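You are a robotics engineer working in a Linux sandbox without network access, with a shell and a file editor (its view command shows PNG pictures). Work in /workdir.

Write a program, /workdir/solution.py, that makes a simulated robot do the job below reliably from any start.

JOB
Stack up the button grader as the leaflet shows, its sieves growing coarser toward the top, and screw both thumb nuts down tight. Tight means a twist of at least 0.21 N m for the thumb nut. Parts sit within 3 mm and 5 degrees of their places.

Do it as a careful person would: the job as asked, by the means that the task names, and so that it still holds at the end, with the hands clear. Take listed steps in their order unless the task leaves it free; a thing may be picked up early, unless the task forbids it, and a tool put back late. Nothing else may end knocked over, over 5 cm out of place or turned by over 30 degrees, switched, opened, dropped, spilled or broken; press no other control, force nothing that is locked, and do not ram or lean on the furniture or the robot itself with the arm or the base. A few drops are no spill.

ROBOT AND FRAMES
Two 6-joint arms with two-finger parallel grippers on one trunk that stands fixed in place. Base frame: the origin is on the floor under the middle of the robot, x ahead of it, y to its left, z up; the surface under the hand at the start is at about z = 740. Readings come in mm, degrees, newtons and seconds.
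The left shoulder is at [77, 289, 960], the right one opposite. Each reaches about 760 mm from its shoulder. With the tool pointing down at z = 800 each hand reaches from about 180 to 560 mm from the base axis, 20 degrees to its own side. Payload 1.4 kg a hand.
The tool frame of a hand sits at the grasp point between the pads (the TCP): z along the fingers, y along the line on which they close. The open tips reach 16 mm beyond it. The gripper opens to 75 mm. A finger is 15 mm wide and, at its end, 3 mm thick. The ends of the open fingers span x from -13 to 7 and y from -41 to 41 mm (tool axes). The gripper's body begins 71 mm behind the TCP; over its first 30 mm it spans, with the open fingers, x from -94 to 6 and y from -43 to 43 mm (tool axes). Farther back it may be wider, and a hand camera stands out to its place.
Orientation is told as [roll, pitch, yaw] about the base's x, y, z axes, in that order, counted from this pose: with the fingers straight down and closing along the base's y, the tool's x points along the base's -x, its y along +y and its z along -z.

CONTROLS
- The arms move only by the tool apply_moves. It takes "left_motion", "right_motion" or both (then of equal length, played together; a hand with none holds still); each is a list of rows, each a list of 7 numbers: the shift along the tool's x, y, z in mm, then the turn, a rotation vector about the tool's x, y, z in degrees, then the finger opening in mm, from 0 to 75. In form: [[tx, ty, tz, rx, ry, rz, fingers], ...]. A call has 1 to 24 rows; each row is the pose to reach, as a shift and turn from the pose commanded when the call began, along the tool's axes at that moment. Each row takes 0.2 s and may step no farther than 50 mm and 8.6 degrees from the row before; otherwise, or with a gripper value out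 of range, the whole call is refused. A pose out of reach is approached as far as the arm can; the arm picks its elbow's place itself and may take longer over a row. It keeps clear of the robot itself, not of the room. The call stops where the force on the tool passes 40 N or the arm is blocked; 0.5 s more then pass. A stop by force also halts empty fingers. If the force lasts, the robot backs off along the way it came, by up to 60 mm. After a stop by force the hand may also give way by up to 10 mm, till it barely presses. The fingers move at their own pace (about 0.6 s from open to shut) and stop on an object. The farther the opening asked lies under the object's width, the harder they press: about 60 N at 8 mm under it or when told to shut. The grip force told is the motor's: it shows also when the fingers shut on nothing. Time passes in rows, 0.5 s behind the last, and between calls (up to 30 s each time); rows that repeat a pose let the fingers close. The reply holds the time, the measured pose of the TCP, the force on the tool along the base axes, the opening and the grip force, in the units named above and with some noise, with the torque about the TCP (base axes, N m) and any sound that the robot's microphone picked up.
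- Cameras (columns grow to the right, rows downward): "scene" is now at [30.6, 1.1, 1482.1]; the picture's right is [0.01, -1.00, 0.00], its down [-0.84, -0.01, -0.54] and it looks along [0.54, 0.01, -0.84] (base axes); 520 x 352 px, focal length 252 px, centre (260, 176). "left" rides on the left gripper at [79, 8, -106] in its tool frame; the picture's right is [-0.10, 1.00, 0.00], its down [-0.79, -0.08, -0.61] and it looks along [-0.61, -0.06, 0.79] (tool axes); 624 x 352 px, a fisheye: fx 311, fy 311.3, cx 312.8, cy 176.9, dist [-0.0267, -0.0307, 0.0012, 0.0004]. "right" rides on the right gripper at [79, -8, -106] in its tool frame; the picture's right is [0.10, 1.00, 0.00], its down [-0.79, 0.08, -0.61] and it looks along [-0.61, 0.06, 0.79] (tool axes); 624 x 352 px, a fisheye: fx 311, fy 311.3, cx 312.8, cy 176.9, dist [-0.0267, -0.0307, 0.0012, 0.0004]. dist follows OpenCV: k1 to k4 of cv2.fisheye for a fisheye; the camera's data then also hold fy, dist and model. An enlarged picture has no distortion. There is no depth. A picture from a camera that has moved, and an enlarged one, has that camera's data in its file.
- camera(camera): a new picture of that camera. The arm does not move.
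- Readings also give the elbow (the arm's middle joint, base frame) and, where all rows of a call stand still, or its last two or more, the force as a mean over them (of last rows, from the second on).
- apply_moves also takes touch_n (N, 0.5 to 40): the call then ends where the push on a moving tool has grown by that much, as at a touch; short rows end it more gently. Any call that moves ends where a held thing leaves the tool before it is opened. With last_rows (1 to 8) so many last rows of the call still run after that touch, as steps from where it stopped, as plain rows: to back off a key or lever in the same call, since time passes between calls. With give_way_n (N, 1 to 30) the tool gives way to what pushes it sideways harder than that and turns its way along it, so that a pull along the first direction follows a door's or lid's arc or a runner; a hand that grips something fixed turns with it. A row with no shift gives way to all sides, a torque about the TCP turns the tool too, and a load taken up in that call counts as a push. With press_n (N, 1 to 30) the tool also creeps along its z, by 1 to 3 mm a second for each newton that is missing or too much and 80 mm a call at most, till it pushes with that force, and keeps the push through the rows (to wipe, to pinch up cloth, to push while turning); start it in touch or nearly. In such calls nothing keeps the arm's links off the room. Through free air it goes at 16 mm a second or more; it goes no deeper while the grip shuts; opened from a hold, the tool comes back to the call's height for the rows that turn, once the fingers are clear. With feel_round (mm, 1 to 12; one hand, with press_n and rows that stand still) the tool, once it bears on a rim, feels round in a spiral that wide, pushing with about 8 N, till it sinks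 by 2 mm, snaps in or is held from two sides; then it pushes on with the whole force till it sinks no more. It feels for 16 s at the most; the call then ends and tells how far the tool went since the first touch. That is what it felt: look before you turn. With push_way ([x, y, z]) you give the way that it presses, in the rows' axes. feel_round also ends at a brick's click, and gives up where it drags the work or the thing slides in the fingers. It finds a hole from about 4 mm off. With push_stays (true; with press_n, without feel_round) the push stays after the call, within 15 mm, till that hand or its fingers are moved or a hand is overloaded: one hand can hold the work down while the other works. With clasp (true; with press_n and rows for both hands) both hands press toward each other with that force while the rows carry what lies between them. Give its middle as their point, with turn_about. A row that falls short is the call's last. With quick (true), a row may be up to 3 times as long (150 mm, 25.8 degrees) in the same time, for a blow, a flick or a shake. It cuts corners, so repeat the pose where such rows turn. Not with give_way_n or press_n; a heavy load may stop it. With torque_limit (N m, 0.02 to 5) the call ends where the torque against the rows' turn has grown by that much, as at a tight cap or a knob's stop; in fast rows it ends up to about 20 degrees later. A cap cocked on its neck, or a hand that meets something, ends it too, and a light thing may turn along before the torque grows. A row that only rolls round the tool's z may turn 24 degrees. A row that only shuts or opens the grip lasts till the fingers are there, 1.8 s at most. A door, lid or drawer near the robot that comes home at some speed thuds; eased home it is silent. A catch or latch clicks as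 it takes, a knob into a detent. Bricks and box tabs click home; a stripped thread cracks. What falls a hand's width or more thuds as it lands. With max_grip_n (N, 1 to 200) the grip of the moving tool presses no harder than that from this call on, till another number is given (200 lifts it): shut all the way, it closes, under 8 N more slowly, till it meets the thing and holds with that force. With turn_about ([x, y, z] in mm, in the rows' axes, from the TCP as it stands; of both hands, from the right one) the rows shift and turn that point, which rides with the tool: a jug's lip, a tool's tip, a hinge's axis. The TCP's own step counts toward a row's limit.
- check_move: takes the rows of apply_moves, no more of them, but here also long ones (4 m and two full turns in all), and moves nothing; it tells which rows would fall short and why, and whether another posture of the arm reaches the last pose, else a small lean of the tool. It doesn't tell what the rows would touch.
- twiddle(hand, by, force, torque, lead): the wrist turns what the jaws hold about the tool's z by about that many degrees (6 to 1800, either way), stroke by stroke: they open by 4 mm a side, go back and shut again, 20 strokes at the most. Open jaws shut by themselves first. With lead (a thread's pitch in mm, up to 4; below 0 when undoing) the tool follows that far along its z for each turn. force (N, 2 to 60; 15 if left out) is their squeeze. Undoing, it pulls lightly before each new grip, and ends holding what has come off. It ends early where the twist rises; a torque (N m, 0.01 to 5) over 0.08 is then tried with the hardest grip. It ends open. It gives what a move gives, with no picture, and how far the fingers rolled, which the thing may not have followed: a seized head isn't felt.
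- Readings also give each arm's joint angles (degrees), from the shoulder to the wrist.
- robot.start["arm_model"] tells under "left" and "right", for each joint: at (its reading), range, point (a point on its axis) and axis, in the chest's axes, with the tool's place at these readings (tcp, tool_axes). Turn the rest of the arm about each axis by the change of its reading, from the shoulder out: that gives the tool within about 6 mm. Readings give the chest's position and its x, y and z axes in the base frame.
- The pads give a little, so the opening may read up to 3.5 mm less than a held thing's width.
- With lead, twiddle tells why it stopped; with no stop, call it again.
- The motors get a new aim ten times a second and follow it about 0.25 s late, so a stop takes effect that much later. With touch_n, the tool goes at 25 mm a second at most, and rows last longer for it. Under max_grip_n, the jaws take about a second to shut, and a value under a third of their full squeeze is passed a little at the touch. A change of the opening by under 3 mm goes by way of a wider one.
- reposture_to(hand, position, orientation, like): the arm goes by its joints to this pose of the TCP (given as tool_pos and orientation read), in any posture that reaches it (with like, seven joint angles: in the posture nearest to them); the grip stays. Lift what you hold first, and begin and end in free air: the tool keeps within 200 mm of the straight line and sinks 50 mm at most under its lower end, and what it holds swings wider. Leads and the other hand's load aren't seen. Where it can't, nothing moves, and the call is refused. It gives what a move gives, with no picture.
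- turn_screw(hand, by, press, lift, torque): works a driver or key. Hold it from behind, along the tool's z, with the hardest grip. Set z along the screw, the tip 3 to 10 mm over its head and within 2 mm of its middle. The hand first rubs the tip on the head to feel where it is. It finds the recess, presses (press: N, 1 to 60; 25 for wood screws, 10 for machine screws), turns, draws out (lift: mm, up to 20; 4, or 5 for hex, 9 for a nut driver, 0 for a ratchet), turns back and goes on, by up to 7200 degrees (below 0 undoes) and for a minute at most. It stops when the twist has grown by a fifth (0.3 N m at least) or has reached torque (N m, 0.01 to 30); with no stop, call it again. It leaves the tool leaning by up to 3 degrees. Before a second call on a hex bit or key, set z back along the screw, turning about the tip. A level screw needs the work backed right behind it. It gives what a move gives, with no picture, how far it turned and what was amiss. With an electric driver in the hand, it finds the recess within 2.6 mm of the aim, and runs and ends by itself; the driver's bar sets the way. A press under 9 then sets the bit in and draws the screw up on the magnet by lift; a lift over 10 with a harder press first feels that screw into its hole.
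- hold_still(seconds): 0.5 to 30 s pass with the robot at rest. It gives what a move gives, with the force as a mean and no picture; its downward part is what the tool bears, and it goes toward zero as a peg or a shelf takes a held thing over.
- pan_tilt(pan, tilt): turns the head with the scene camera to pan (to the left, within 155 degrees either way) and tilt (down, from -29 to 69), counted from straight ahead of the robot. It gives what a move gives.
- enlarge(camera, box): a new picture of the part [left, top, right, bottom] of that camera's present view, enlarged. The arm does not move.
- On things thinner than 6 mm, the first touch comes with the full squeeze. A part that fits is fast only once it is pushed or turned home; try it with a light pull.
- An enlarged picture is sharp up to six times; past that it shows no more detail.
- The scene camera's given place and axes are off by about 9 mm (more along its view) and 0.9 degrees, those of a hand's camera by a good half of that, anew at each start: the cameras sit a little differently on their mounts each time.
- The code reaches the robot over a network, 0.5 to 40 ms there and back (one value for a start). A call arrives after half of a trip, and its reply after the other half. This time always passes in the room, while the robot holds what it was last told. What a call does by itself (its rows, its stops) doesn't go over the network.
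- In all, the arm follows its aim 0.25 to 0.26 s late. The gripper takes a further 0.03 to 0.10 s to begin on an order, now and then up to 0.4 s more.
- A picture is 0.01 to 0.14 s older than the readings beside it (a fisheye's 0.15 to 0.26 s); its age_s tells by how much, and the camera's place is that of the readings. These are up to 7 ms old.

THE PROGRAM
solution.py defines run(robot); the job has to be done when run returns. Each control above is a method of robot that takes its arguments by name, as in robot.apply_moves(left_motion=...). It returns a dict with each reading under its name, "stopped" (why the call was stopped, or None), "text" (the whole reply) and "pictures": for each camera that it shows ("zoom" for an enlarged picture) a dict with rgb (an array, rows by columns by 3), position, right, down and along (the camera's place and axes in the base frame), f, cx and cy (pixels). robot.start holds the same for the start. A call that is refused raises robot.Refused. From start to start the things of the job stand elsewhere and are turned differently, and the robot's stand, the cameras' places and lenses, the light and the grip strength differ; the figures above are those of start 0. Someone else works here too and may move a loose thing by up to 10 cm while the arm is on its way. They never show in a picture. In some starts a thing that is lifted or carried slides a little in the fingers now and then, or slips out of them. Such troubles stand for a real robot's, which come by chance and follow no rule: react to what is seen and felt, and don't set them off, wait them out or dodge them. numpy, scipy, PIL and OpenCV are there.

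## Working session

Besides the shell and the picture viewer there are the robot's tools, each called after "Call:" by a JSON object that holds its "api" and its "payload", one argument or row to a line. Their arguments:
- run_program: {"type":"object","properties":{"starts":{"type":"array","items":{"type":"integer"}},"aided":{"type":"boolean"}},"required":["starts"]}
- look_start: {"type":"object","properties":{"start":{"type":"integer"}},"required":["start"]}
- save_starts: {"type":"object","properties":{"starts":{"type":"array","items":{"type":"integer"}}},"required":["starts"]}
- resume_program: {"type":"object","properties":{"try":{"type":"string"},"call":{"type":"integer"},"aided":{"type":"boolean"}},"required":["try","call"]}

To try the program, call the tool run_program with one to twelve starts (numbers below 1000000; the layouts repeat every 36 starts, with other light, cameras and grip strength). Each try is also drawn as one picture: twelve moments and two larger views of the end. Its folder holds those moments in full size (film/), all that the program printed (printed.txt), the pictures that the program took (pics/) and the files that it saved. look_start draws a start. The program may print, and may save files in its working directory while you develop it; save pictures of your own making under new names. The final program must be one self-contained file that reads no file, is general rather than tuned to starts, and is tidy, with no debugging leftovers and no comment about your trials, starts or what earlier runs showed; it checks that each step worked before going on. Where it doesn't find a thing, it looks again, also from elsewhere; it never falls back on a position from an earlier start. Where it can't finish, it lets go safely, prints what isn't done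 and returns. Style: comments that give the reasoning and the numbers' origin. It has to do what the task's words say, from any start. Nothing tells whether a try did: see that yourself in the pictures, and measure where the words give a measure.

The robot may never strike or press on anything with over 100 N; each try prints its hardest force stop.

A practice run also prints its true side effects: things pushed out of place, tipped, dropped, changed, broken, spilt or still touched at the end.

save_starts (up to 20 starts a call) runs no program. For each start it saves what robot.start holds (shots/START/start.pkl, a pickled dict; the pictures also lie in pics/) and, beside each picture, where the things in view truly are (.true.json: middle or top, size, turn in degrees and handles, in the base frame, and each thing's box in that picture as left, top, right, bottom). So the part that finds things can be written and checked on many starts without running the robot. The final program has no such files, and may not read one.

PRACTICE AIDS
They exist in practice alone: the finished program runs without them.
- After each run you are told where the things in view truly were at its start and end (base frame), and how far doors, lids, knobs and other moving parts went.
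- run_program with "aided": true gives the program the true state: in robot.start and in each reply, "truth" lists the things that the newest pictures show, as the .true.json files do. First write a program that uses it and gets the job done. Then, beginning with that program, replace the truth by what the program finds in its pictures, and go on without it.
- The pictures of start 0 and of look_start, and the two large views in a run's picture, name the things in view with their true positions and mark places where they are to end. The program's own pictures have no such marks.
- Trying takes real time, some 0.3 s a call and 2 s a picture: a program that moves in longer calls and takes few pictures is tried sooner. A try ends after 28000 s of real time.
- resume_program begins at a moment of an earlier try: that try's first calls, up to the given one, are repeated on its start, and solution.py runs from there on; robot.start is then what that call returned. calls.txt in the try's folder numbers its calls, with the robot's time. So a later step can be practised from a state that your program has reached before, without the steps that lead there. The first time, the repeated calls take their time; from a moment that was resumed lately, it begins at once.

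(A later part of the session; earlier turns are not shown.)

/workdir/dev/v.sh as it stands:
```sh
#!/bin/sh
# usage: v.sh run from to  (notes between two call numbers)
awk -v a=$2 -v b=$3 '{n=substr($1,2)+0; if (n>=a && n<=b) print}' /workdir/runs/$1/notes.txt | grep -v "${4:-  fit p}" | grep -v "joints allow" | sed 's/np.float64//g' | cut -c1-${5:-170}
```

Call:
{"api": "run_program", "payload": {
  "starts": [111,113,115,116,119,121,123,124],
  "aided": true
}}

```text
start 111: the program ran to its end; ended at 1902 s after 1191 calls; force stops 0; side effects: none; picture: runs/030_start111/film.png
truly, at the start (base frame, mm): grader base middle [571.0, 11.0, 828.0], turned -16.0 degrees; catch pan middle [300.0, -247.0, 755.0], turned 33.0 degrees; pink sieve middle [614.0, 172.0, 755.0], turned -91.0 degrees; teal sieve middle [451.0, -236.0, 755.0], turned -163.0 degrees; orange sieve middle [329.0, 190.0, 755.0], turned 67.0 degrees; purple sieve middle [606.0, -148.0, 755.0], turned 94.0 degrees; grader lid middle [470.0, 173.0, 757.0], turned -86.0 degrees; clamp bar middle [380.0, -69.0, 746.0], turned -78.0 degrees; collar middle [281.0, -78.0, 745.0], turned -95.0 degrees; collar middle [507.0, -126.0, 745.0], turned -45.0 degrees; thumb nut middle [305.0, -3.0, 750.0], turned -132.0 degrees; thumb nut middle [351.0, 70.0, 750.0], turned 168.0 degrees; teal box left front ear middle [354.0, -371.0, 741.0], turned to -0.0 degrees (shut 90.0, open 0.0); teal box left side middle [443.0, -371.0, 741.0], turned to 0.0 degrees (shut 90.0, open 0.0); teal box left back ear middle [529.0, -371.0, 741.0], turned to 0.0 degrees (shut 90.0, open 0.0); blue t-shirt middle [399.0, 411.0, 762.0], its own corners (two of the hem, then the upper outer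 ends) [[372.0, 426.0, 741.0], [416.0, 378.0, 776.0], [413.0, 330.0, 773.0], [363.0, 511.0, 746.0]], the middle of its top edge [502.0, 348.0, 744.0], 25% lying open
truly, at the end (base frame, mm): grader base middle [570.0, 10.0, 828.0], turned -17.0 degrees; catch pan middle [571.0, 10.0, 770.0], turned 62.0 degrees; pink sieve middle [570.0, 11.0, 794.0], turned -123.0 degrees; teal sieve middle [570.0, 11.0, 818.0], turned -148.0 degrees; orange sieve middle [571.0, 11.0, 842.0], turned 35.0 degrees; purple sieve middle [571.0, 10.0, 866.0], turned 110.0 degrees; grader lid middle [571.0, 10.0, 892.0], turned -94.0 degrees; clamp bar middle [571.0, 9.0, 891.0], turned -17.0 degrees; collar middle [634.0, -9.0, 902.0], turned -13.0 degrees; collar middle [506.0, 28.0, 902.0], turned -70.0 degrees; thumb nut middle [635.0, -10.0, 918.0], turned 154.0 degrees; thumb nut middle [506.0, 29.0, 917.0], turned -32.0 degrees; teal box inner wall middle [305.0, -500.0, 741.0], turned to -0.0 degrees (shut 90.0, open 0.0); teal box wall top middle [331.0, -500.0, 741.0], turned to -0.0 degrees (shut 90.0, open 0.0); teal box front wall middle [357.0, -500.0, 741.0], turned to -0.0 degrees (shut 90.0, open 0.0); blue t-shirt middle [399.0, 411.0, 762.0], its own corners (two of the hem, then the upper outer ends) [[372.0, 426.0, 741.0], [416.0, 378.0, 776.0], [413.0, 330.0, 773.0], [363.0, 511.0, 746.0]], the middle of its top edge [502.0, 348.0, 744.0], 25% lying open
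truly, parts that move: teal box left front ear turns from 90 (shut) to 0 (open) degrees: -0 at the start, -0 to -0 on the way, -0 at the end; teal box left side turns from 90 (shut) to 0 (open) degrees: 0 at the start, 0 to 0 on the way, 0 at the end; teal box left back ear turns from 90 (shut) to 0 (open) degrees: 0 at the start, 0 to 0 on the way, 0 at the end; teal box inner wall turns from 90 (shut) to 0 (open) degrees: -0 at the start, -0 to -0 on the way, -0 at the end; teal box wall top turns from 90 (shut) to 0 (open) degrees: -0 at the start, -0 to -0 on the way, -0 at the end; teal box front wall turns from 90 (shut) to 0 (open) degrees: -0 at the start, -0 to -0 on the way, -0 at the end; teal box left lid wing turns from 90 (shut) to 0 (open) degrees: 0 at the start, 0 to 0 on the way, 0 at the end
The grader is stacked up and tight.

start 113: the program ran to its end; ended at 624 s after 423 calls; force stops 0; side effects: none; picture: runs/030_start113/film.png
truly, at the start (base frame, mm): grader base middle [477.0, 118.0, 828.0], turned -97.0 degrees; catch pan middle [273.0, -113.0, 755.0], turned -153.0 degrees; pink sieve middle [584.0, 307.0, 755.0], turned 148.0 degrees; teal sieve middle [424.0, -86.0, 755.0], turned -86.0 degrees; orange sieve middle [254.0, 270.0, 755.0], turned -86.0 degrees; purple sieve middle [581.0, -136.0, 755.0], turned 8.0 degrees; grader lid middle [390.0, 314.0, 757.0], turned -102.0 degrees; clamp bar middle [606.0, 94.0, 746.0], turned -96.0 degrees; collar middle [266.0, 181.0, 745.0], turned 64.0 degrees; collar middle [260.0, 78.0, 745.0], turned 6.0 degrees; thumb nut middle [345.0, 220.0, 750.0], turned 20.0 degrees; thumb nut middle [265.0, -11.0, 750.0], turned 21.0 degrees; teal box left front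 ear middle [304.0, -221.0, 741.0], turned to -0.0 degrees (shut 90.0, open 0.0); teal box left side middle [393.0, -221.0, 741.0], turned to 0.0 degrees (shut 90.0, open 0.0); teal box left back ear middle [479.0, -221.0, 741.0], turned to 0.0 degrees (shut 90.0, open 0.0); teal box wall top middle [281.0, -350.0, 741.0], turned to -0.0 degrees (shut 90.0, open 0.0)
truly, at the end (base frame, mm): grader base middle [477.0, 119.0, 828.0], turned -97.0 degrees; catch pan middle [477.0, 120.0, 770.0], turned -50.0 degrees; pink sieve middle [477.0, 120.0, 794.0], turned 77.0 degrees; teal sieve middle [478.0, 120.0, 818.0], turned -102.0 degrees; orange sieve middle [477.0, 120.0, 842.0], turned 119.0 degrees; purple sieve middle [477.0, 119.0, 866.0], turned 40.0 degrees; grader lid middle [476.0, 119.0, 892.0], turned -126.0 degrees; clamp bar middle [477.0, 119.0, 891.0], turned -97.0 degrees; collar middle [266.0, 181.0, 745.0], turned 64.0 degrees; collar middle [350.0, 6.0, 751.0], turned -160.0 degrees; thumb nut middle [345.0, 220.0, 750.0], turned 20.0 degrees; thumb nut middle [265.0, -11.0, 750.0], turned 21.0 degrees; teal box right front ear middle [304.0, -479.0, 741.0], turned to -0.0 degrees (shut 90.0, open 0.0); orange button case middle [285.0, -585.0, 750.0], turned -86.0 degrees; blue t-shirt middle [349.0, 560.0, 762.0], its own corners (two of the hem, then the upper outer ends) [[323.0, 576.0, 741.0], [366.0, 528.0, 776.0], [363.0, 480.0, 773.0], [313.0, 661.0, 746.0]], the middle of its top edge [452.0, 498.0, 744.0], 25% lying open; teal box inner wall middle [255.0, -350.0, 741.0], turned to -0.0 degrees (shut 90.0, open 0.0)
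truly, parts that move: teal box left front ear turns from 90 (shut) to 0 (open) degrees: -0 at the start, -0 to -0 on the way, -0 at the end; teal box left side turns from 90 (shut) to 0 (open) degrees: 0 at the start, 0 to 0 on the way, 0 at the end; teal box left back ear turns from 90 (shut) to 0 (open) degrees: 0 at the start, 0 to 0 on the way, 0 at the end; teal box wall top turns from 90 (shut) to 0 (open) degrees: -0 at the start, -0 to -0 on the way, -0 at the end; teal box right front ear turns from 90 (shut) to 0 (open) degrees: -0 at the start, -0 to -0 on the way, -0 at the end; teal box inner wall turns from 90 (shut) to 0 (open) degrees: -0 at the start, -0 to -0 on the way, -0 at the end; teal box front wall turns from 90 (shut) to 0 (open) degrees: -0 at the start, -0 to -0 on the way, -0 at the end; teal box left lid wing turns from 90 (shut) to 0 (open) degrees: 0 at the start, 0 to 0 on the way, 0 at the end
Mishap: the left arm fell short of a pose.
Mishap: the orange sieve is not where it was seen.
Mishap: no hand can reach the collar.
Mishap: no hand can reach the collar.
Mishap: no hand can reach the collar.
Mishap: no hand can reach the collar.
Mishap: no hand can reach the collar.
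Mishap: no hand can reach the collar.
Mishap: no hand can reach the collar.
Giving up: the same step has failed seven times.
Not done: the collar is not in place; the collar is not in place; the thumb nut is not in place; the thumb nut is not in place; a thumb nut is not tight; a thumb nut is not tight.

start 115: the program ran to its end; ended at 1893 s after 1184 calls; force stops 0; side effects: none; picture: runs/030_start115/film.png
truly, at the start (base frame, mm): grader base middle [529.0, -51.0, 828.0], turned -24.0 degrees; catch pan middle [335.0, -213.0, 755.0], turned -92.0 degrees; pink sieve middle [607.0, 155.0, 755.0], turned -88.0 degrees; teal sieve middle [464.0, -238.0, 755.0], turned 86.0 degrees; orange sieve middle [348.0, 186.0, 755.0], turned -92.0 degrees; purple sieve middle [615.0, -238.0, 755.0], turned 59.0 degrees; grader lid middle [468.0, 147.0, 757.0], turned -91.0 degrees; clamp bar middle [381.0, -43.0, 746.0], turned -90.0 degrees; collar middle [269.0, 92.0, 745.0], turned -161.0 degrees; collar middle [325.0, -127.0, 745.0], turned 6.0 degrees; thumb nut middle [324.0, 20.0, 750.0], turned -28.0 degrees; thumb nut middle [296.0, -75.0, 750.0], turned 0.0 degrees; teal box left front ear middle [354.0, -371.0, 741.0], turned to -0.0 degrees (shut 90.0, open 0.0); teal box left side middle [443.0, -371.0, 741.0], turned to 0.0 degrees (shut 90.0, open 0.0); teal box left back ear middle [529.0, -371.0, 741.0], turned to 0.0 degrees (shut 90.0, open 0.0); teal box wall top middle [331.0, -500.0, 741.0], turned to -0.0 degrees (shut 90.0, open 0.0)
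truly, at the end (base frame, mm): grader base middle [529.0, -51.0, 828.0], turned -24.0 degrees; catch pan middle [529.0, -51.0, 770.0], turned -125.0 degrees; pink sieve middle [530.0, -51.0, 794.0], turned -131.0 degrees; teal sieve middle [529.0, -51.0, 818.0], turned 87.0 degrees; orange sieve middle [530.0, -51.0, 842.0], turned -130.0 degrees; purple sieve middle [530.0, -50.0, 866.0], turned 89.0 degrees; grader lid middle [530.0, -50.0, 892.0], turned -102.0 degrees; clamp bar middle [529.0, -51.0, 891.0], turned -24.0 degrees; collar middle [589.0, -78.0, 902.0], turned 37.0 degrees; collar middle [467.0, -24.0, 902.0], turned 148.0 degrees; thumb nut middle [468.0, -24.0, 917.0], turned -140.0 degrees; thumb nut middle [590.0, -78.0, 918.0], turned 140.0 degrees; teal box inner wall middle [305.0, -500.0, 741.0], turned to -0.0 degrees (shut 90.0, open 0.0); teal box wall top middle [331.0, -500.0, 741.0], turned to -0.0 degrees (shut 90.0, open 0.0); teal box front wall middle [356.0, -500.0, 741.0], turned to -0.0 degrees (shut 90.0, open 0.0); blue t-shirt middle [399.0, 410.0, 762.0], its own corners (two of the hem, then the upper outer ends) [[373.0, 426.0, 741.0], [416.0, 378.0, 776.0], [413.0, 330.0, 773.0], [363.0, 511.0, 746.0]], the middle of its top edge [502.0, 348.0, 744.0], 25% lying open
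truly, parts that move: teal box left front ear turns from 90 (shut) to 0 (open) degrees: -0 at the start, -0 to -0 on the way, -0 at the end; teal box left side turns from 90 (shut) to 0 (open) degrees: 0 at the start, 0 to 0 on the way, 0 at the end; teal box left back ear turns from 90 (shut) to 0 (open) degrees: 0 at the start, 0 to 0 on the way, 0 at the end; teal box wall top turns from 90 (shut) to 0 (open) degrees: -0 at the start, -0 to -0 on the way, -0 at the end; teal box inner wall turns from 90 (shut) to 0 (open) degrees: -0 at the start, -0 to -0 on the way, -0 at the end; teal box front wall turns from 90 (shut) to 0 (open) degrees: -0 at the start, -0 to -0 on the way, -0 at the end; teal box left lid wing turns from 90 (shut) to 0 (open) degrees: 0 at the start, 0 to 0 on the way, 0 at the end; teal box lid turns from 90 (shut) to 0 (open) degrees: -0 at the start, -0 to -0 on the way, -0 at the end
The grader is stacked up and tight.

start 116: the program ran to its end; ended at 741 s after 482 calls; force stops 0; side effects: none; picture: runs/030_start116/film.png
truly, at the start (base frame, mm): grader base middle [526.0, 106.0, 828.0], turned -17.0 degrees; catch pan middle [337.0, -100.0, 755.0], turned 90.0 degrees; pink sieve middle [615.0, 283.0, 755.0], turned 27.0 degrees; teal sieve middle [473.0, -160.0, 755.0], turned -106.0 degrees; orange sieve middle [308.0, 266.0, 755.0], turned 88.0 degrees; purple sieve middle [623.0, -126.0, 755.0], turned 101.0 degrees; grader lid middle [450.0, 258.0, 757.0], turned -174.0 degrees; clamp bar middle [374.0, 92.0, 746.0], turned -79.0 degrees; collar middle [481.0, -24.0, 745.0], turned 135.0 degrees; collar middle [619.0, -14.0, 745.0], turned -40.0 degrees; thumb nut middle [274.0, -14.0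, 750.0], turned -106.0 degrees; thumb nut middle [305.0, 169.0, 750.0], turned 4.0 degrees; teal box left front ear middle [354.0, -271.0, 741.0], turned to -0.0 degrees (shut 90.0, open 0.0); teal box left side middle [443.0, -271.0, 741.0], turned to 0.0 degrees (shut 90.0, open 0.0); blue t-shirt middle [399.0, 510.0, 762.0], its own corners (two of the hem, then the upper outer ends) [[373.0, 526.0, 741.0], [416.0, 478.0, 776.0], [413.0, 430.0, 773.0], [363.0, 611.0, 746.0]], the middle of its top edge [502.0, 448.0, 744.0], 25% lying open; teal box left back ear middle [529.0, -271.0, 741.0], turned to 0.0 degrees (shut 90.0, open 0.0)
truly, at the end (base frame, mm): grader base middle [526.0, 106.0, 828.0], turned -17.0 degrees; catch pan middle [526.0, 107.0, 770.0], turned 133.0 degrees; pink sieve middle [527.0, 107.0, 794.0], turned -25.0 degrees; teal sieve middle [527.0, 107.0, 818.0], turned -111.0 degrees; orange sieve middle [526.0, 106.0, 842.0], turned 123.0 degrees; purple sieve middle [526.0, 106.0, 866.0], turned 126.0 degrees; grader lid middle [527.0, 106.0, 892.0], turned 171.0 degrees; clamp bar middle [526.0, 106.0, 891.0], turned -17.0 degrees; collar middle [481.0, -24.0, 745.0], turned 135.0 degrees; collar middle [413.0, -101.0, 751.0], turned -11.0 degrees; thumb nut middle [274.0, -14.0, 750.0], turned -106.0 degrees; thumb nut middle [305.0, 169.0, 750.0], turned 4.0 degrees; teal box inner wall middle [305.0, -400.0, 741.0], turned to -0.0 degrees (shut 90.0, open 0.0); teal box wall top middle [331.0, -400.0, 741.0], turned to -0.0 degrees (shut 90.0, open 0.0); teal box right front ear middle [354.0, -529.0, 741.0], turned to -0.0 degrees (shut 90.0, open 0.0); blue t-shirt middle [399.0, 510.0, 762.0], its own corners (two of the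 hem, then the upper outer ends) [[373.0, 526.0, 741.0], [416.0, 478.0, 776.0], [413.0, 430.0, 773.0], [363.0, 611.0, 746.0]], the middle of its top edge [502.0, 448.0, 744.0], 25% lying open
truly, parts that move: teal box left front ear turns from 90 (shut) to 0 (open) degrees: -0 at the start, -0 to -0 on the way, -0 at the end; teal box left side turns from 90 (shut) to 0 (open) degrees: 0 at the start, 0 to 0 on the way, 0 at the end; teal box left back ear turns from 90 (shut) to 0 (open) degrees: 0 at the start, 0 to 0 on the way, 0 at the end; teal box inner wall turns from 90 (shut) to 0 (open) degrees: -0 at the start, -0 to -0 on the way, -0 at the end; teal box wall top turns from 90 (shut) to 0 (open) degrees: -0 at the start, -0 to -0 on the way, -0 at the end; teal box right front ear turns from 90 (shut) to 0 (open) degrees: -0 at the start, -0 to -0 on the way, -0 at the end; teal box front wall turns from 90 (shut) to 0 (open) degrees: -0 at the start, -0 to -0 on the way, -0 at the end; teal box left lid wing turns from 90 (shut) to 0 (open) degrees: 0 at the start, 0 to 0 on the way, 0 at the end
Mishap: the collar is not where it was seen.
Mishap: the collar is not where it was seen.
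Mishap: the collar is not where it was seen.
Mishap: the collar is not where it was seen.
Mishap: the collar is not where it was seen.
Mishap: the collar is not where it was seen.
Mishap: the collar is not where it was seen.
Giving up: the same step has failed seven times.
Not done: the collar is not in place; the collar is not in place; the thumb nut is not in place; the thumb nut is not in place; a thumb nut is not tight; a thumb nut is not tight.

start 119: the program ran to its end; ended at 1831 s after 1090 calls; force stops 0; side effects: none; picture: runs/030_start119/film.png
truly, at the start (base frame, mm): grader base middle [561.0, -66.0, 828.0], turned -75.0 degrees; catch pan middle [304.0, -221.0, 755.0], turned 84.0 degrees; pink sieve middle [605.0, 113.0, 755.0], turned -108.0 degrees; teal sieve middle [465.0, -296.0, 755.0], turned -107.0 degrees; orange sieve middle [317.0, 136.0, 755.0], turned -9.0 degrees; purple sieve middle [608.0, -248.0, 755.0], turned -166.0 degrees; grader lid middle [468.0, 112.0, 757.0], turned -82.0 degrees; clamp bar middle [398.0, -107.0, 746.0], turned 93.0 degrees; collar middle [454.0, -33.0, 745.0], turned -16.0 degrees; collar middle [298.0, -332.0, 745.0], turned 119.0 degrees; thumb nut middle [339.0, 41.0, 750.0], turned 48.0 degrees; thumb nut middle [276.0, -42.0, 750.0], turned 71.0 degrees; blue t-shirt middle [399.0, 360.0, 762.0], its own corners (two of the hem, then the upper outer ends) [[373.0, 376.0, 741.0], [416.0, 328.0, 776.0], [413.0, 280.0, 773.0], [363.0, 461.0, 746.0]], the middle of its top edge [502.0, 298.0, 744.0], 25% lying open; teal box left front ear middle [354.0, -421.0, 741.0], turned to -0.0 degrees (shut 90.0, open 0.0); folded pink t-shirt middle [641.0, 406.0, 770.0],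 turned -89.0 degrees; folded pink t-shirt middle [637.0, 399.0, 750.0], turned -91.0 degrees
truly, at the end (base frame, mm): grader base middle [542.0, -62.0, 828.0], turned -61.0 degrees; catch pan middle [542.0, -61.0, 770.0], turned 11.0 degrees; pink sieve middle [541.0, -62.0, 794.0], turned -114.0 degrees; teal sieve middle [542.0, -62.0, 818.0], turned -116.0 degrees; orange sieve middle [543.0, -61.0, 842.0], turned -73.0 degrees; purple sieve middle [543.0, -61.0, 866.0], turned -176.0 degrees; grader lid middle [543.0, -61.0, 892.0], turned -106.0 degrees; clamp bar middle [542.0, -62.0, 891.0], turned 120.0 degrees; collar middle [575.0, -121.0, 902.0], turned -97.0 degrees; thumb nut middle [509.0, -4.0, 918.0], turned -13.0 degrees; thumb nut middle [358.0, -55.0, 754.0], turned 158.0 degrees; teal box inner wall middle [305.0, -550.0, 741.0], turned to -0.0 degrees (shut 90.0, open 0.0); teal box wall top middle [331.0, -550.0, 741.0], turned to -0.0 degrees (shut 90.0, open 0.0); teal box left front ear middle [354.0, -421.0, 741.0], turned to -0.0 degrees (shut 90.0, open 0.0); teal box front wall middle [356.0, -550.0, 741.0], turned to -0.0 degrees (shut 90.0, open 0.0); blue t-shirt middle [399.0, 360.0, 762.0], its own corners (two of the hem, then the upper outer ends) [[373.0, 376.0, 741.0], [416.0, 328.0, 776.0], [413.0, 280.0, 773.0], [363.0, 461.0, 746.0]], the middle of its top edge [502.0, 298.0, 744.0], 25% lying open
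truly, parts that move: teal box left front ear turns from 90 (shut) to 0 (open) degrees: -0 at the start, -0 to -0 on the way, -0 at the end; teal box left side turns from 90 (shut) to 0 (open) degrees: 0 at the start, 0 to 0 on the way, 0 at the end; teal box left back ear turns from 90 (shut) to 0 (open) degrees: 0 at the start, 0 to 0 on the way, 0 at the end; teal box inner wall turns from 90 (shut) to 0 (open) degrees: -0 at the start, -0 to -0 on the way, -0 at the end; teal box wall top turns from 90 (shut) to 0 (open) degrees: -0 at the start, -0 to -0 on the way, -0 at the end; teal box front wall turns from 90 (shut) to 0 (open) degrees: -0 at the start, -0 to -0 on the way, -0 at the end; teal box left lid wing turns from 90 (shut) to 0 (open) degrees: 0 at the start, 0 to 0 on the way, 0 at the end; teal box lid turns from 90 (shut) to 0 (open) degrees: -0 at the start, -0 to -0 on the way, -0 at the end
Mishap: the thumb nut is not where it was seen.
Mishap: the thumb nut is not where it was seen.
Mishap: the thumb nut is not where it was seen.
Mishap: the thumb nut is not where it was seen.
Mishap: the thumb nut is not where it was seen.
Mishap: the thumb nut is not where it was seen.
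Mishap: the thumb nut is not where it was seen.
Giving up: the same step has failed seven times.
Not done: the thumb nut is not in place; a thumb nut is not tight; a thumb nut is not tight.

start 121: the program ran to its end; ended at 1492 s after 926 calls; force stops 0; side effects: none; picture: runs/030_start121/film.png
truly, at the start (base frame, mm): grader base middle [636.0, 7.0, 828.0], turned 57.0 degrees; catch pan middle [367.0, -206.0, 755.0], turned -90.0 degrees; pink sieve middle [688.0, 219.0, 755.0], turned -103.0 degrees; teal sieve middle [520.0, -160.0, 755.0], turned -90.0 degrees; orange sieve middle [371.0, 179.0, 755.0], turned -88.0 degrees; purple sieve middle [655.0, -192.0, 755.0], turned 116.0 degrees; grader lid middle [512.0, 204.0, 757.0], turned -96.0 degrees; clamp bar middle [463.0, 44.0, 746.0], turned -90.0 degrees; collar middle [346.0, 51.0, 745.0], turned 2.0 degrees; collar middle [322.0, -73.0, 745.0], turned -94.0 degrees; thumb nut middle [398.0, 88.0, 750.0], turned 103.0 degrees; thumb nut middle [383.0, -67.0, 750.0], turned -57.0 degrees; teal box left front ear middle [404.0, -321.0, 741.0], turned to -0.0 degrees (shut 90.0, open 0.0); teal box left side middle [493.0, -321.0, 741.0], turned to 0.0 degrees (shut 90.0, open 0.0); teal box inner wall middle [355.0, -450.0, 741.0], turned to -0.0 degrees (shut 90.0, open 0.0); teal box wall top middle [381.0, -450.0, 741.0], turned to -0.0 degrees (shut 90.0, open 0.0)
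truly, at the end (base frame, mm): grader base middle [601.0, 6.0, 828.0], turned 57.0 degrees; catch pan middle [602.0, 5.0, 770.0], turned -35.0 degrees; pink sieve middle [601.0, 6.0, 794.0], turned -114.0 degrees; teal sieve middle [601.0, 7.0, 818.0], turned -58.0 degrees; orange sieve middle [600.0, 7.0, 842.0], turned -61.0 degrees; purple sieve middle [600.0, 7.0, 866.0], turned 137.0 degrees; grader lid middle [600.0, 6.0, 892.0], turned -120.0 degrees; clamp bar middle [600.0, 6.0, 891.0], turned -123.0 degrees; collar middle [565.0, -51.0, 902.0], turned -130.0 degrees; collar middle [637.0, 63.0, 902.0], turned 102.0 degrees; thumb nut middle [565.0, -50.0, 918.0], turned -30.0 degrees; thumb nut middle [365.0, 182.0, 755.0], turned -149.0 degrees; teal box inner wall middle [355.0, -450.0, 741.0], turned to -0.0 degrees (shut 90.0, open 0.0); teal box wall top middle [381.0, -450.0, 741.0], turned to -0.0 degrees (shut 90.0, open 0.0); teal box front wall middle [406.0, -450.0, 741.0], turned to -0.0 degrees (shut 90.0, open 0.0); blue t-shirt middle [449.0, 460.0, 762.0], its own corners (two of the hem, then the upper outer ends) [[423.0, 476.0, 741.0], [466.0, 428.0, 776.0], [463.0, 380.0, 773.0], [413.0, 561.0, 746.0]], the middle of its top edge [552.0, 398.0, 744.0], 25% lying open
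truly, parts that move: teal box left front ear turns from 90 (shut) to 0 (open) degrees: -0 at the start, -0 to -0 on the way, -0 at the end; teal box left side turns from 90 (shut) to 0 (open) degrees: 0 at the start, 0 to 0 on the way, 0 at the end; teal box inner wall turns from 90 (shut) to 0 (open) degrees: -0 at the start, -0 to -0 on the way, -0 at the end; teal box wall top turns from 90 (shut) to 0 (open) degrees: -0 at the start, -0 to -0 on the way, -0 at the end; teal box front wall turns from 90 (shut) to 0 (open) degrees: -0 at the start, -0 to -0 on the way, -0 at the end; teal box right front ear turns from 90 (shut) to 0 (open) degrees: -0 at the start, -0 to -0 on the way, -0 at the end; teal box left back ear turns from 90 (shut) to 0 (open) degrees: 0 at the start, 0 to 0 on the way, 0 at the end; teal box left lid wing turns from 90 (shut) to 0 (open) degrees: 0 at the start, 0 to 0 on the way, 0 at the end
Mishap: no hand can reach the thumb nut.
Mishap: no hand can reach the thumb nut.
Mishap: no hand can reach the thumb nut.
Mishap: no hand can reach the thumb nut.
Mishap: no hand can reach the thumb nut.
Mishap: no hand can reach the thumb nut.
Mishap: no hand can reach the thumb nut.
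Giving up: the same step has failed seven times.
Not done: the thumb nut is not in place; a thumb nut is not tight; a thumb nut is not tight.

start 123: the program ran to its end; ended at 1312 s after 824 calls; force stops 0; side effects: none; picture: runs/030_start123/film.png
truly, at the start (base frame, mm): grader base middle [589.0, 57.0, 828.0], turned 54.0 degrees; catch pan middle [372.0, -141.0, 755.0], turned -162.0 degrees; pink sieve middle [659.0, 256.0, 755.0], turned -70.0 degrees; teal sieve middle [528.0, -116.0, 755.0], turned -94.0 degrees; orange sieve middle [381.0, 262.0, 755.0], turned -95.0 degrees; purple sieve middle [662.0, -172.0, 755.0], turned -69.0 degrees; grader lid middle [528.0, 254.0, 757.0], turned -90.0 degrees; clamp bar middle [445.0, 75.0, 746.0], turned -90.0 degrees; collar middle [332.0, 20.0, 745.0], turned -75.0 degrees; collar middle [392.0, 113.0, 745.0], turned 142.0 degrees; thumb nut middle [344.0, 171.0, 750.0], turned 137.0 degrees; thumb nut middle [385.0, -6.0, 750.0], turned 138.0 degrees; teal box inner wall middle [355.0, -400.0, 741.0], turned to -0.0 degrees (shut 90.0, open 0.0); teal box wall top middle [381.0, -400.0, 741.0], turned to -0.0 degrees (shut 90.0, open 0.0); teal box front wall middle [406.0, -400.0, 741.0], turned to -0.0 degrees (shut 90.0, open 0.0); teal box right front ear middle [404.0, -529.0, 741.0], turned to -0.0 degrees (shut 90.0, open 0.0)
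truly, at the end (base frame, mm): grader base middle [588.0, 57.0, 828.0], turned 54.0 degrees; catch pan middle [588.0, 56.0, 770.0], turned -100.0 degrees; pink sieve middle [588.0, 57.0, 794.0], turned -54.0 degrees; teal sieve middle [588.0, 57.0, 818.0], turned -71.0 degrees; orange sieve middle [589.0, 57.0, 842.0], turned -71.0 degrees; purple sieve middle [589.0, 57.0, 866.0], turned -50.0 degrees; grader lid middle [588.0, 57.0, 892.0], turned -115.0 degrees; clamp bar middle [588.0, 57.0, 891.0], turned -126.0 degrees; collar middle [627.0, 111.0, 902.0], turned 142.0 degrees; collar middle [548.0, 3.0, 902.0], turned -175.0 degrees; thumb nut middle [378.0, -11.0, 755.0], turned -130.0 degrees; thumb nut middle [549.0, 3.0, 918.0], turned 179.0 degrees; teal box inner wall middle [355.0, -400.0, 741.0], turned to -0.0 degrees (shut 90.0, open 0.0); teal box wall top middle [381.0, -400.0, 741.0], turned to -0.0 degrees (shut 90.0, open 0.0); teal box right front ear middle [404.0, -529.0, 741.0], turned to -0.0 degrees (shut 90.0, open 0.0); teal box front wall middle [406.0, -400.0, 741.0], turned to -0.0 degrees (shut 90.0, open 0.0)
truly, parts that move: teal box inner wall turns from 90 (shut) to 0 (open) degrees: -0 at the start, -0 to -0 on the way, -0 at the end; teal box wall top turns from 90 (shut) to 0 (open) degrees: -0 at the start, -0 to -0 on the way, -0 at the end; teal box front wall turns from 90 (shut) to 0 (open) degrees: -0 at the start, -0 to -0 on the way, -0 at the end; teal box right front ear turns from 90 (shut) to 0 (open) degrees: -0 at the start, -0 to -0 on the way, -0 at the end; teal box left front ear turns from 90 (shut) to 0 (open) degrees: -0 at the start, -0 to -0 on the way, -0 at the end; teal box left side turns from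 90 (shut) to 0 (open) degrees: 0 at the start, 0 to 0 on the way, 0 at the end; teal box left back ear turns from 90 (shut) to 0 (open) degrees: 0 at the start, 0 to 0 on the way, 0 at the end; teal box left lid wing turns from 90 (shut) to 0 (open) degrees: 0 at the start, 0 to 0 on the way, 0 at the end
Mishap: no hand can reach the thumb nut.
Mishap: no hand can reach the thumb nut.
Mishap: no hand can reach the thumb nut.
Mishap: no hand can reach the thumb nut.
Mishap: no hand can reach the thumb nut.
Mishap: no hand can reach the thumb nut.
Mishap: no hand can reach the thumb nut.
Giving up: the same step has failed seven times.
Not done: the thumb nut is not in place; a thumb nut is not tight; a thumb nut is not tight.

start 124: the program ran to its end; ended at 685 s after 425 calls; force stops 0; side effects: none; picture: runs/030_start124/film.png
truly, at the start (base frame, mm): grader base middle [532.0, 110.0, 828.0], turned -177.0 degrees; catch pan middle [326.0, -106.0, 755.0], turned -97.0 degrees; pink sieve middle [615.0, 270.0, 755.0], turned -83.0 degrees; teal sieve middle [486.0, -91.0, 755.0], turned -91.0 degrees; orange sieve middle [340.0, 231.0, 755.0], turned -88.0 degrees; purple sieve middle [608.0, -104.0, 755.0], turned 96.0 degrees; grader lid middle [457.0, 270.0, 757.0], turned -89.0 degrees; clamp bar middle [392.0, 75.0, 746.0], turned -87.0 degrees; collar middle [651.0, 53.0, 745.0], turned -95.0 degrees; collar middle [321.0, -204.0, 745.0], turned 35.0 degrees; thumb nut middle [299.0, -7.0, 750.0], turned -133.0 degrees; thumb nut middle [409.0, -201.0, 750.0], turned -53.0 degrees; teal box left front ear middle [354.0, -271.0, 741.0], turned to -0.0 degrees (shut 90.0, open 0.0); teal box left side middle [443.0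, -271.0, 741.0], turned to 0.0 degrees (shut 90.0, open 0.0); teal box left back ear middle [529.0, -271.0, 741.0], turned to 0.0 degrees (shut 90.0, open 0.0); teal box inner wall middle [305.0, -400.0, 741.0], turned to -0.0 degrees (shut 90.0, open 0.0)
truly, at the end (base frame, mm): grader base middle [532.0, 110.0, 828.0], turned -177.0 degrees; catch pan middle [533.0, 110.0, 770.0], turned -64.0 degrees; pink sieve middle [533.0, 110.0, 794.0], turned -96.0 degrees; teal sieve middle [532.0, 110.0, 818.0], turned -84.0 degrees; orange sieve middle [533.0, 111.0, 842.0], turned -69.0 degrees; purple sieve middle [532.0, 110.0, 866.0], turned 115.0 degrees; grader lid middle [532.0, 110.0, 892.0], turned -98.0 degrees; clamp bar middle [533.0, 111.0, 891.0], turned 3.0 degrees; collar middle [489.0, -79.0, 751.0], turned -177.0 degrees; collar middle [321.0, -204.0, 745.0], turned 35.0 degrees; thumb nut middle [299.0, -7.0, 750.0], turned -133.0 degrees; thumb nut middle [409.0, -201.0, 750.0], turned -53.0 degrees; teal box inner wall middle [305.0, -400.0, 741.0], turned to -0.0 degrees (shut 90.0, open 0.0); teal box wall top middle [331.0, -400.0, 741.0], turned to -0.0 degrees (shut 90.0, open 0.0); teal box front wall middle [356.0, -400.0, 741.0], turned to -0.0 degrees (shut 90.0, open 0.0); teal box right front ear middle [354.0, -529.0, 741.0], turned to -0.0 degrees (shut 90.0, open 0.0)
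truly, parts that move: teal box left front ear turns from 90 (shut) to 0 (open) degrees: -0 at the start, -0 to -0 on the way, -0 at the end; teal box left side turns from 90 (shut) to 0 (open) degrees: 0 at the start, 0 to 0 on the way, 0 at the end; teal box left back ear turns from 90 (shut) to 0 (open) degrees: 0 at the start, 0 to 0 on the way, 0 at the end; teal box inner wall turns from 90 (shut) to 0 (open) degrees: -0 at the start, -0 to -0 on the way, -0 at the end; teal box wall top turns from 90 (shut) to 0 (open) degrees: -0 at the start, -0 to -0 on the way, -0 at the end; teal box right front ear turns from 90 (shut) to 0 (open) degrees: -0 at the start, -0 to -0 on the way, -0 at the end; teal box front wall turns from 90 (shut) to 0 (open) degrees: -0 at the start, -0 to -0 on the way, -0 at the end; teal box left lid wing turns from 90 (shut) to 0 (open) degrees: 0 at the start, 0 to 0 on the way, 0 at the end
Mishap: the collar is not where it was seen.
Mishap: the collar is not where it was seen.
Mishap: the right arm fell short of a pose.
Mishap: the right arm fell short of a pose.
Mishap: the right arm fell short of a pose.
Mishap: the right arm fell short of a pose.
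Mishap: the right arm fell short of a pose.
Giving up: the same step has failed seven times.
Not done: the collar is not in place; the collar is not in place; the thumb nut is not in place; the thumb nut is not in place; a thumb nut is not tight; a thumb nut is not tight.
```

```bash
cd /workdir/dev; f(){ ./v.sh 030_start$1 0 3000 "  fit p" 400 | awk '/XDROP/{p=1} p' | grep "XDROP\|XFALL\|XMOVE\|settle\|TROUBLE\|PICK\|released\|relay\|err \(coll\|thum\)[^ ]* \?t\?[0-9]*)\?$" | grep -v "settle base" | cut -c1-130; }; for s in 113 116 124; do echo == $s; f $s | head -22; done
```

```text
== 113
[363 548s] XDROP collar 90 [280. -84.] 121.15
[373 566s] released collar True [-2.71 -3.    0.   -0.   -0.   -5.64]
[374 569s] XMOVE [352.  12.] 111.94
[374 569s] PICK collar 0.04 right 0 ((115.40833702945724), 60, array([ 0.,  0., -0.]))
[384 588s]   err coll(3.9,7.5,-0.0 t90)
[387 591s]   err coll(1.3,5.0,-1.1 t90)
[396 603s] released collar True [ 0.05 -0.41 -0.   -0.   -0.   -1.29]
[407 617s] settle collar {0: 0, 90: 0}
[408 617s] settle collar {0: 0.21, 90: 0.24}
[409 617s] settle collar {0: 0.66, 90: 0.68}
[409 617s] TROUBLE no hand can reach the collar
[409 617s] TROUBLE no hand can reach the collar
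[416 617s] TROUBLE no hand can reach the collar
[416 617s] TROUBLE no hand can reach the collar
[416 617s] TROUBLE no hand can reach the collar
[423 617s] TROUBLE no hand can reach the collar
[423 617s] TROUBLE no hand can reach the collar
== 116
[308 459s] XDROP collar 90 [328.  12.] 120.55
[318 477s] released collar True [ 1.94  1.07  0.   -0.   -0.   -0.24]
[319 480s] XMOVE [ 400. -108.] -102.26
[319 480s] PICK collar 0.66 right 0 ((120.24647324221428), 60, array([ 0.,  0., -0.]))
[328 492s]   err coll(-13.2,-8.6,0.0 t90)
[331 495s]   err coll(-13.9,-8.8,0.3 t90)
[341 510s] released collar True [-1.24  0.48  0.   -0.    0.    0.08]
[352 521s] settle collar {0: 0, 90: 0}
[353 521s] settle collar {0: 0.61, 90: 0.69}
[359 537s] settle collar {0: 0.08, 90: 0.3}
[360 539s] TROUBLE the collar is not where it was seen
[371 552s] settle collar {0: 0, 90: 0}
[372 552s] settle collar {0: 0.5, 90: 0.7}
[378 568s] settle collar {0: 0.34, 90: 0.63}
[378 568s]   err coll(-252.4,181.2,6.0)
[379 570s] relay collar 4.02 1.87 8 (array([352., -12.]), 75.0)
[379 570s] PICK collar 2.14 right 0 ((-7.597524355890791), 60, array([ 0.,  0., -0.]))
[384 584s] TROUBLE the collar is not where it was seen
[397 600s] settle collar {0: 0, 90: 0}
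[398 600s] settle collar {0: 0.86, 90: 0.71}
[404 617s] settle collar {0: 0.17, 90: 0.36}
[405 620s] TROUBLE the collar is not where it was seen
== 124
[316 468s] XDROP collar 90 [496. -36.] 93.72
[318 476s] XFALL 28.66
[332 495s] settle collar {0: 0, 90: 0}
[333 495s] settle collar {0: 0.46, 90: 0.58}
[339 511s] settle collar {0: 0.39, 90: 0.63}
[339 511s]   err coll(-244.7,255.6,-0.0 t90)
[340 514s] relay collar 3.75 1.96 7 (array([376.,  36.]), -75.0)
[340 514s] PICK collar 1.79 left 0 ((2.665324587624329), 60, array([ 0., -0., -0.]))
[349 542s] TROUBLE the collar is not where it was seen
[360 553s] settle collar {0: 0, 90: 0}
[361 553s] settle collar {0: 0.34, 90: 0.62}
[367 570s] settle collar {0: 0.18, 90: 0.29}
[368 572s] TROUBLE the collar is not where it was seen
[380 588s] settle collar {0: 0, 90: 0}
[381 588s] settle collar {0: 0.49, 90: 0.61}
[387 604s] settle collar {0: 0.3, 90: 0.62}
[387 604s]   err coll(-275.8,315.3,0.0 t90)
[388 607s] relay collar inf inf 30 None
[391 623s] TROUBLE the right arm fell short of a pose
[395 627s] TROUBLE the right arm fell short of a pose
[399 633s] TROUBLE the right arm fell short of a pose
[416 665s] TROUBLE the right arm fell short of a pose
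```

```bash
cd /workdir/dev; grep "fit p" ../runs/030_start116/notes.txt | grep "^\[35[23]" | awk '{print $1,$4}' | cut -d. -f1 | uniq -c;  grep "fit p" ../runs/030_start113/notes.txt | grep "^\[40[789]" | awk '{print $1,$4}' | cut -d. -f1 | uniq -c; f(){ ./v.sh 030_start$1 0 3000 "  fit p" 400 | awk '/XDROP/{p=1} p' | grep "XDROP\|XFALL\|XMOVE\|settle\|TROUBLE\|PICK\|err \(coll\|thum\)[^ ]* \?t\?[0-9]*)\?$" | grep -v "settle base" | cut -c1-110; }; for s in 119 121 123; do echo == $s; f $s | grep -B9 -m1 -A3 TROUBLE; done
```

```text
     13 [352 p102
     13 [353 p103
     13 [407 p118
     13 [408 p119
     13 [409 p120
== 119
[787 1293s] PICK thumb nut 0.65 right 35 ((40.0), 60, array([ 0.,  0., -0.]))
[800 1322s]   err thum(-9.1,-4.3,-0.5)
[803 1325s]   err thum(-9.4,-3.0,-0.0 t1)
[942 1565s] PICK thumb nut 0.36 left 50 ((-72.0), 60, array([ 0., -0., -0.]))
[959 1601s]   err thum(-10.3,-4.2,0.5)
[962 1604s]   err thum(-10.3,-4.0,-0.2)
[962 1604s] XDROP thumb nut 58 [352. -60.] -142.61
[983 1632s] settle thumb nut {0: 0, 90: 0.97, 180: 0, 58: 0}
[988 1646s] settle thumb nut {0: 0.3, 90: 0.27, 180: 0.25, 58: 0.27}
[989 1651s] TROUBLE the thumb nut is not where it was seen
[999 1660s] settle thumb nut {0: 0, 90: 0.97, 180: 0, 58: 0}
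[1004 1674s] settle thumb nut {0: 0.27, 90: 0.2, 180: 0.21, 58: 0.24}
[1005 1679s] TROUBLE the thumb nut is not where it was seen
== 121
[853 1396s] PICK thumb nut 0.28 left 50 ((-48.0), 60, array([ 0., -0., -0.]))
[866 1424s]   err thum(-12.2,0.7,0.5)
[869 1427s]   err thum(-12.0,0.5,0.1 t1)
[869 1427s] XDROP thumb nut 90 [400. 156.] 64.95
[880 1448s] XMOVE [352. 180.] 121.04
[880 1448s] PICK thumb nut 0.18 left 0 ((65.10148580139222), 60, array([ 0., -0., -0.]))
[889 1460s]   err thum(-16.4,-2.3,0.5 t90)
[892 1463s]   err thum(-17.2,-1.3,0.9 t90)
[912 1486s] settle thumb nut {0: 0, 90: 0.97, 180: 0, 58: 0.97}
[912 1486s] TROUBLE no hand can reach the thumb nut
[912 1486s] TROUBLE no hand can reach the thumb nut
[919 1486s] TROUBLE no hand can reach the thumb nut
[919 1486s] TROUBLE no hand can reach the thumb nut
== 123
[608 960s]   err thum(0.2,-2.0,0.5)
[609 963s] PICK thumb nut 0.71 left 35 ((-40.0), 60, array([ 0., -0., -0.]))
[622 992s]   err thum(-0.1,-2.1,-0.5)
[625 995s]   err thum(0.3,-2.4,0.4)
[772 1238s] PICK thumb nut 0.28 right 50 ((56.0), 60, array([ 0.,  0., -0.]))
[786 1268s]   err thum(2.8,-1.9,-0.5)
[789 1271s]   err thum(2.9,-0.9,1.2 t1)
[789 1271s] XDROP thumb nut 90 [376. -12.] -41.24
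[810 1303s] settle thumb nut {0: 0, 90: 0.97, 180: 0, 58: 0.97}
[810 1303s] TROUBLE no hand can reach the thumb nut
[810 1303s] TROUBLE no hand can reach the thumb nut
[817 1303s] TROUBLE no hand can reach the thumb nut
[817 1303s] TROUBLE no hand can reach the thumb nut
```

```bash
cd /workdir; ls; ls dev dev/src; wc -l dev/src/*.py; ls runs | tail -20
```

```text
__pycache__
dev
dist.py
pics
runs
shots
snaps
solution.py
start0
dev:
baseedge.py
bed.py
begin.py
bench.py
bench2.py
bench3.py
bodyfit.py
build.sh
cal1.pkl
cal1.py
cal2.py
cal3.py
calls.py
ck.py
col0.py
col1.py
core.py
drives.py
e1.py
e2.py
e3.py
e4.py
e5.py
e6.py
e7.py
e8.py
edit1.py
edit2.py
efit.py
efit2.py
elb.py
elb2.py
fing1.py
fing2.pkl
fing2.py
fit0.py
fit1.py
fits.py
geo.py
geo2.py
geo3.py
harness.py
ikfit.py
ikfit2.py
ikres.py
kin0.py
land.py
lay.py
layouts.pkl
lays.py
lays2.py
lays3.py
lays4.py
leadfit.py
leads.py
lib0.py
mont.py
mv.py
negp.py
nutfit.py
offs.py
plot_t.py
replay.py
resume.sh
rodw.py
routes.py
scores.py
scores2.py
scores3.py
scores4.py
shapes1.py
shear.py
show.py
snap.py
sol023.py
sol027.py
sol028.py
sol030.py
solnew.py
src
src027
src028
stiff.py
t_eye.py
t_fall.py
t_routes.py
th.pkl
tones.pkl
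top.py
v.sh
x_body.py
x_cam.py
x_drop.py
x_ik.py
x_nut.py
x_nut2.py
x_nut3.py
x_rec.py

dev/src:
10_geometry.py
20_belief.py
30_eyes.py
40_arm.py
45_room.py
47_plan.py
50_job.py
   331 dev/src/10_geometry.py
    76 dev/src/20_belief.py
   469 dev/src/30_eyes.py
   367 dev/src/40_arm.py
   246 dev/src/45_room.py
   143 dev/src/47_plan.py
   601 dev/src/50_job.py
  2233 total
028_start45
028_start55
028_start72
028_start73
028_start74
028_start78
028_start82
028_start84
028_start86
028_start89
028_start90
029_start73
030_start111
030_start113
030_start115
030_start116
030_start119
030_start121
030_start123
030_start124
```

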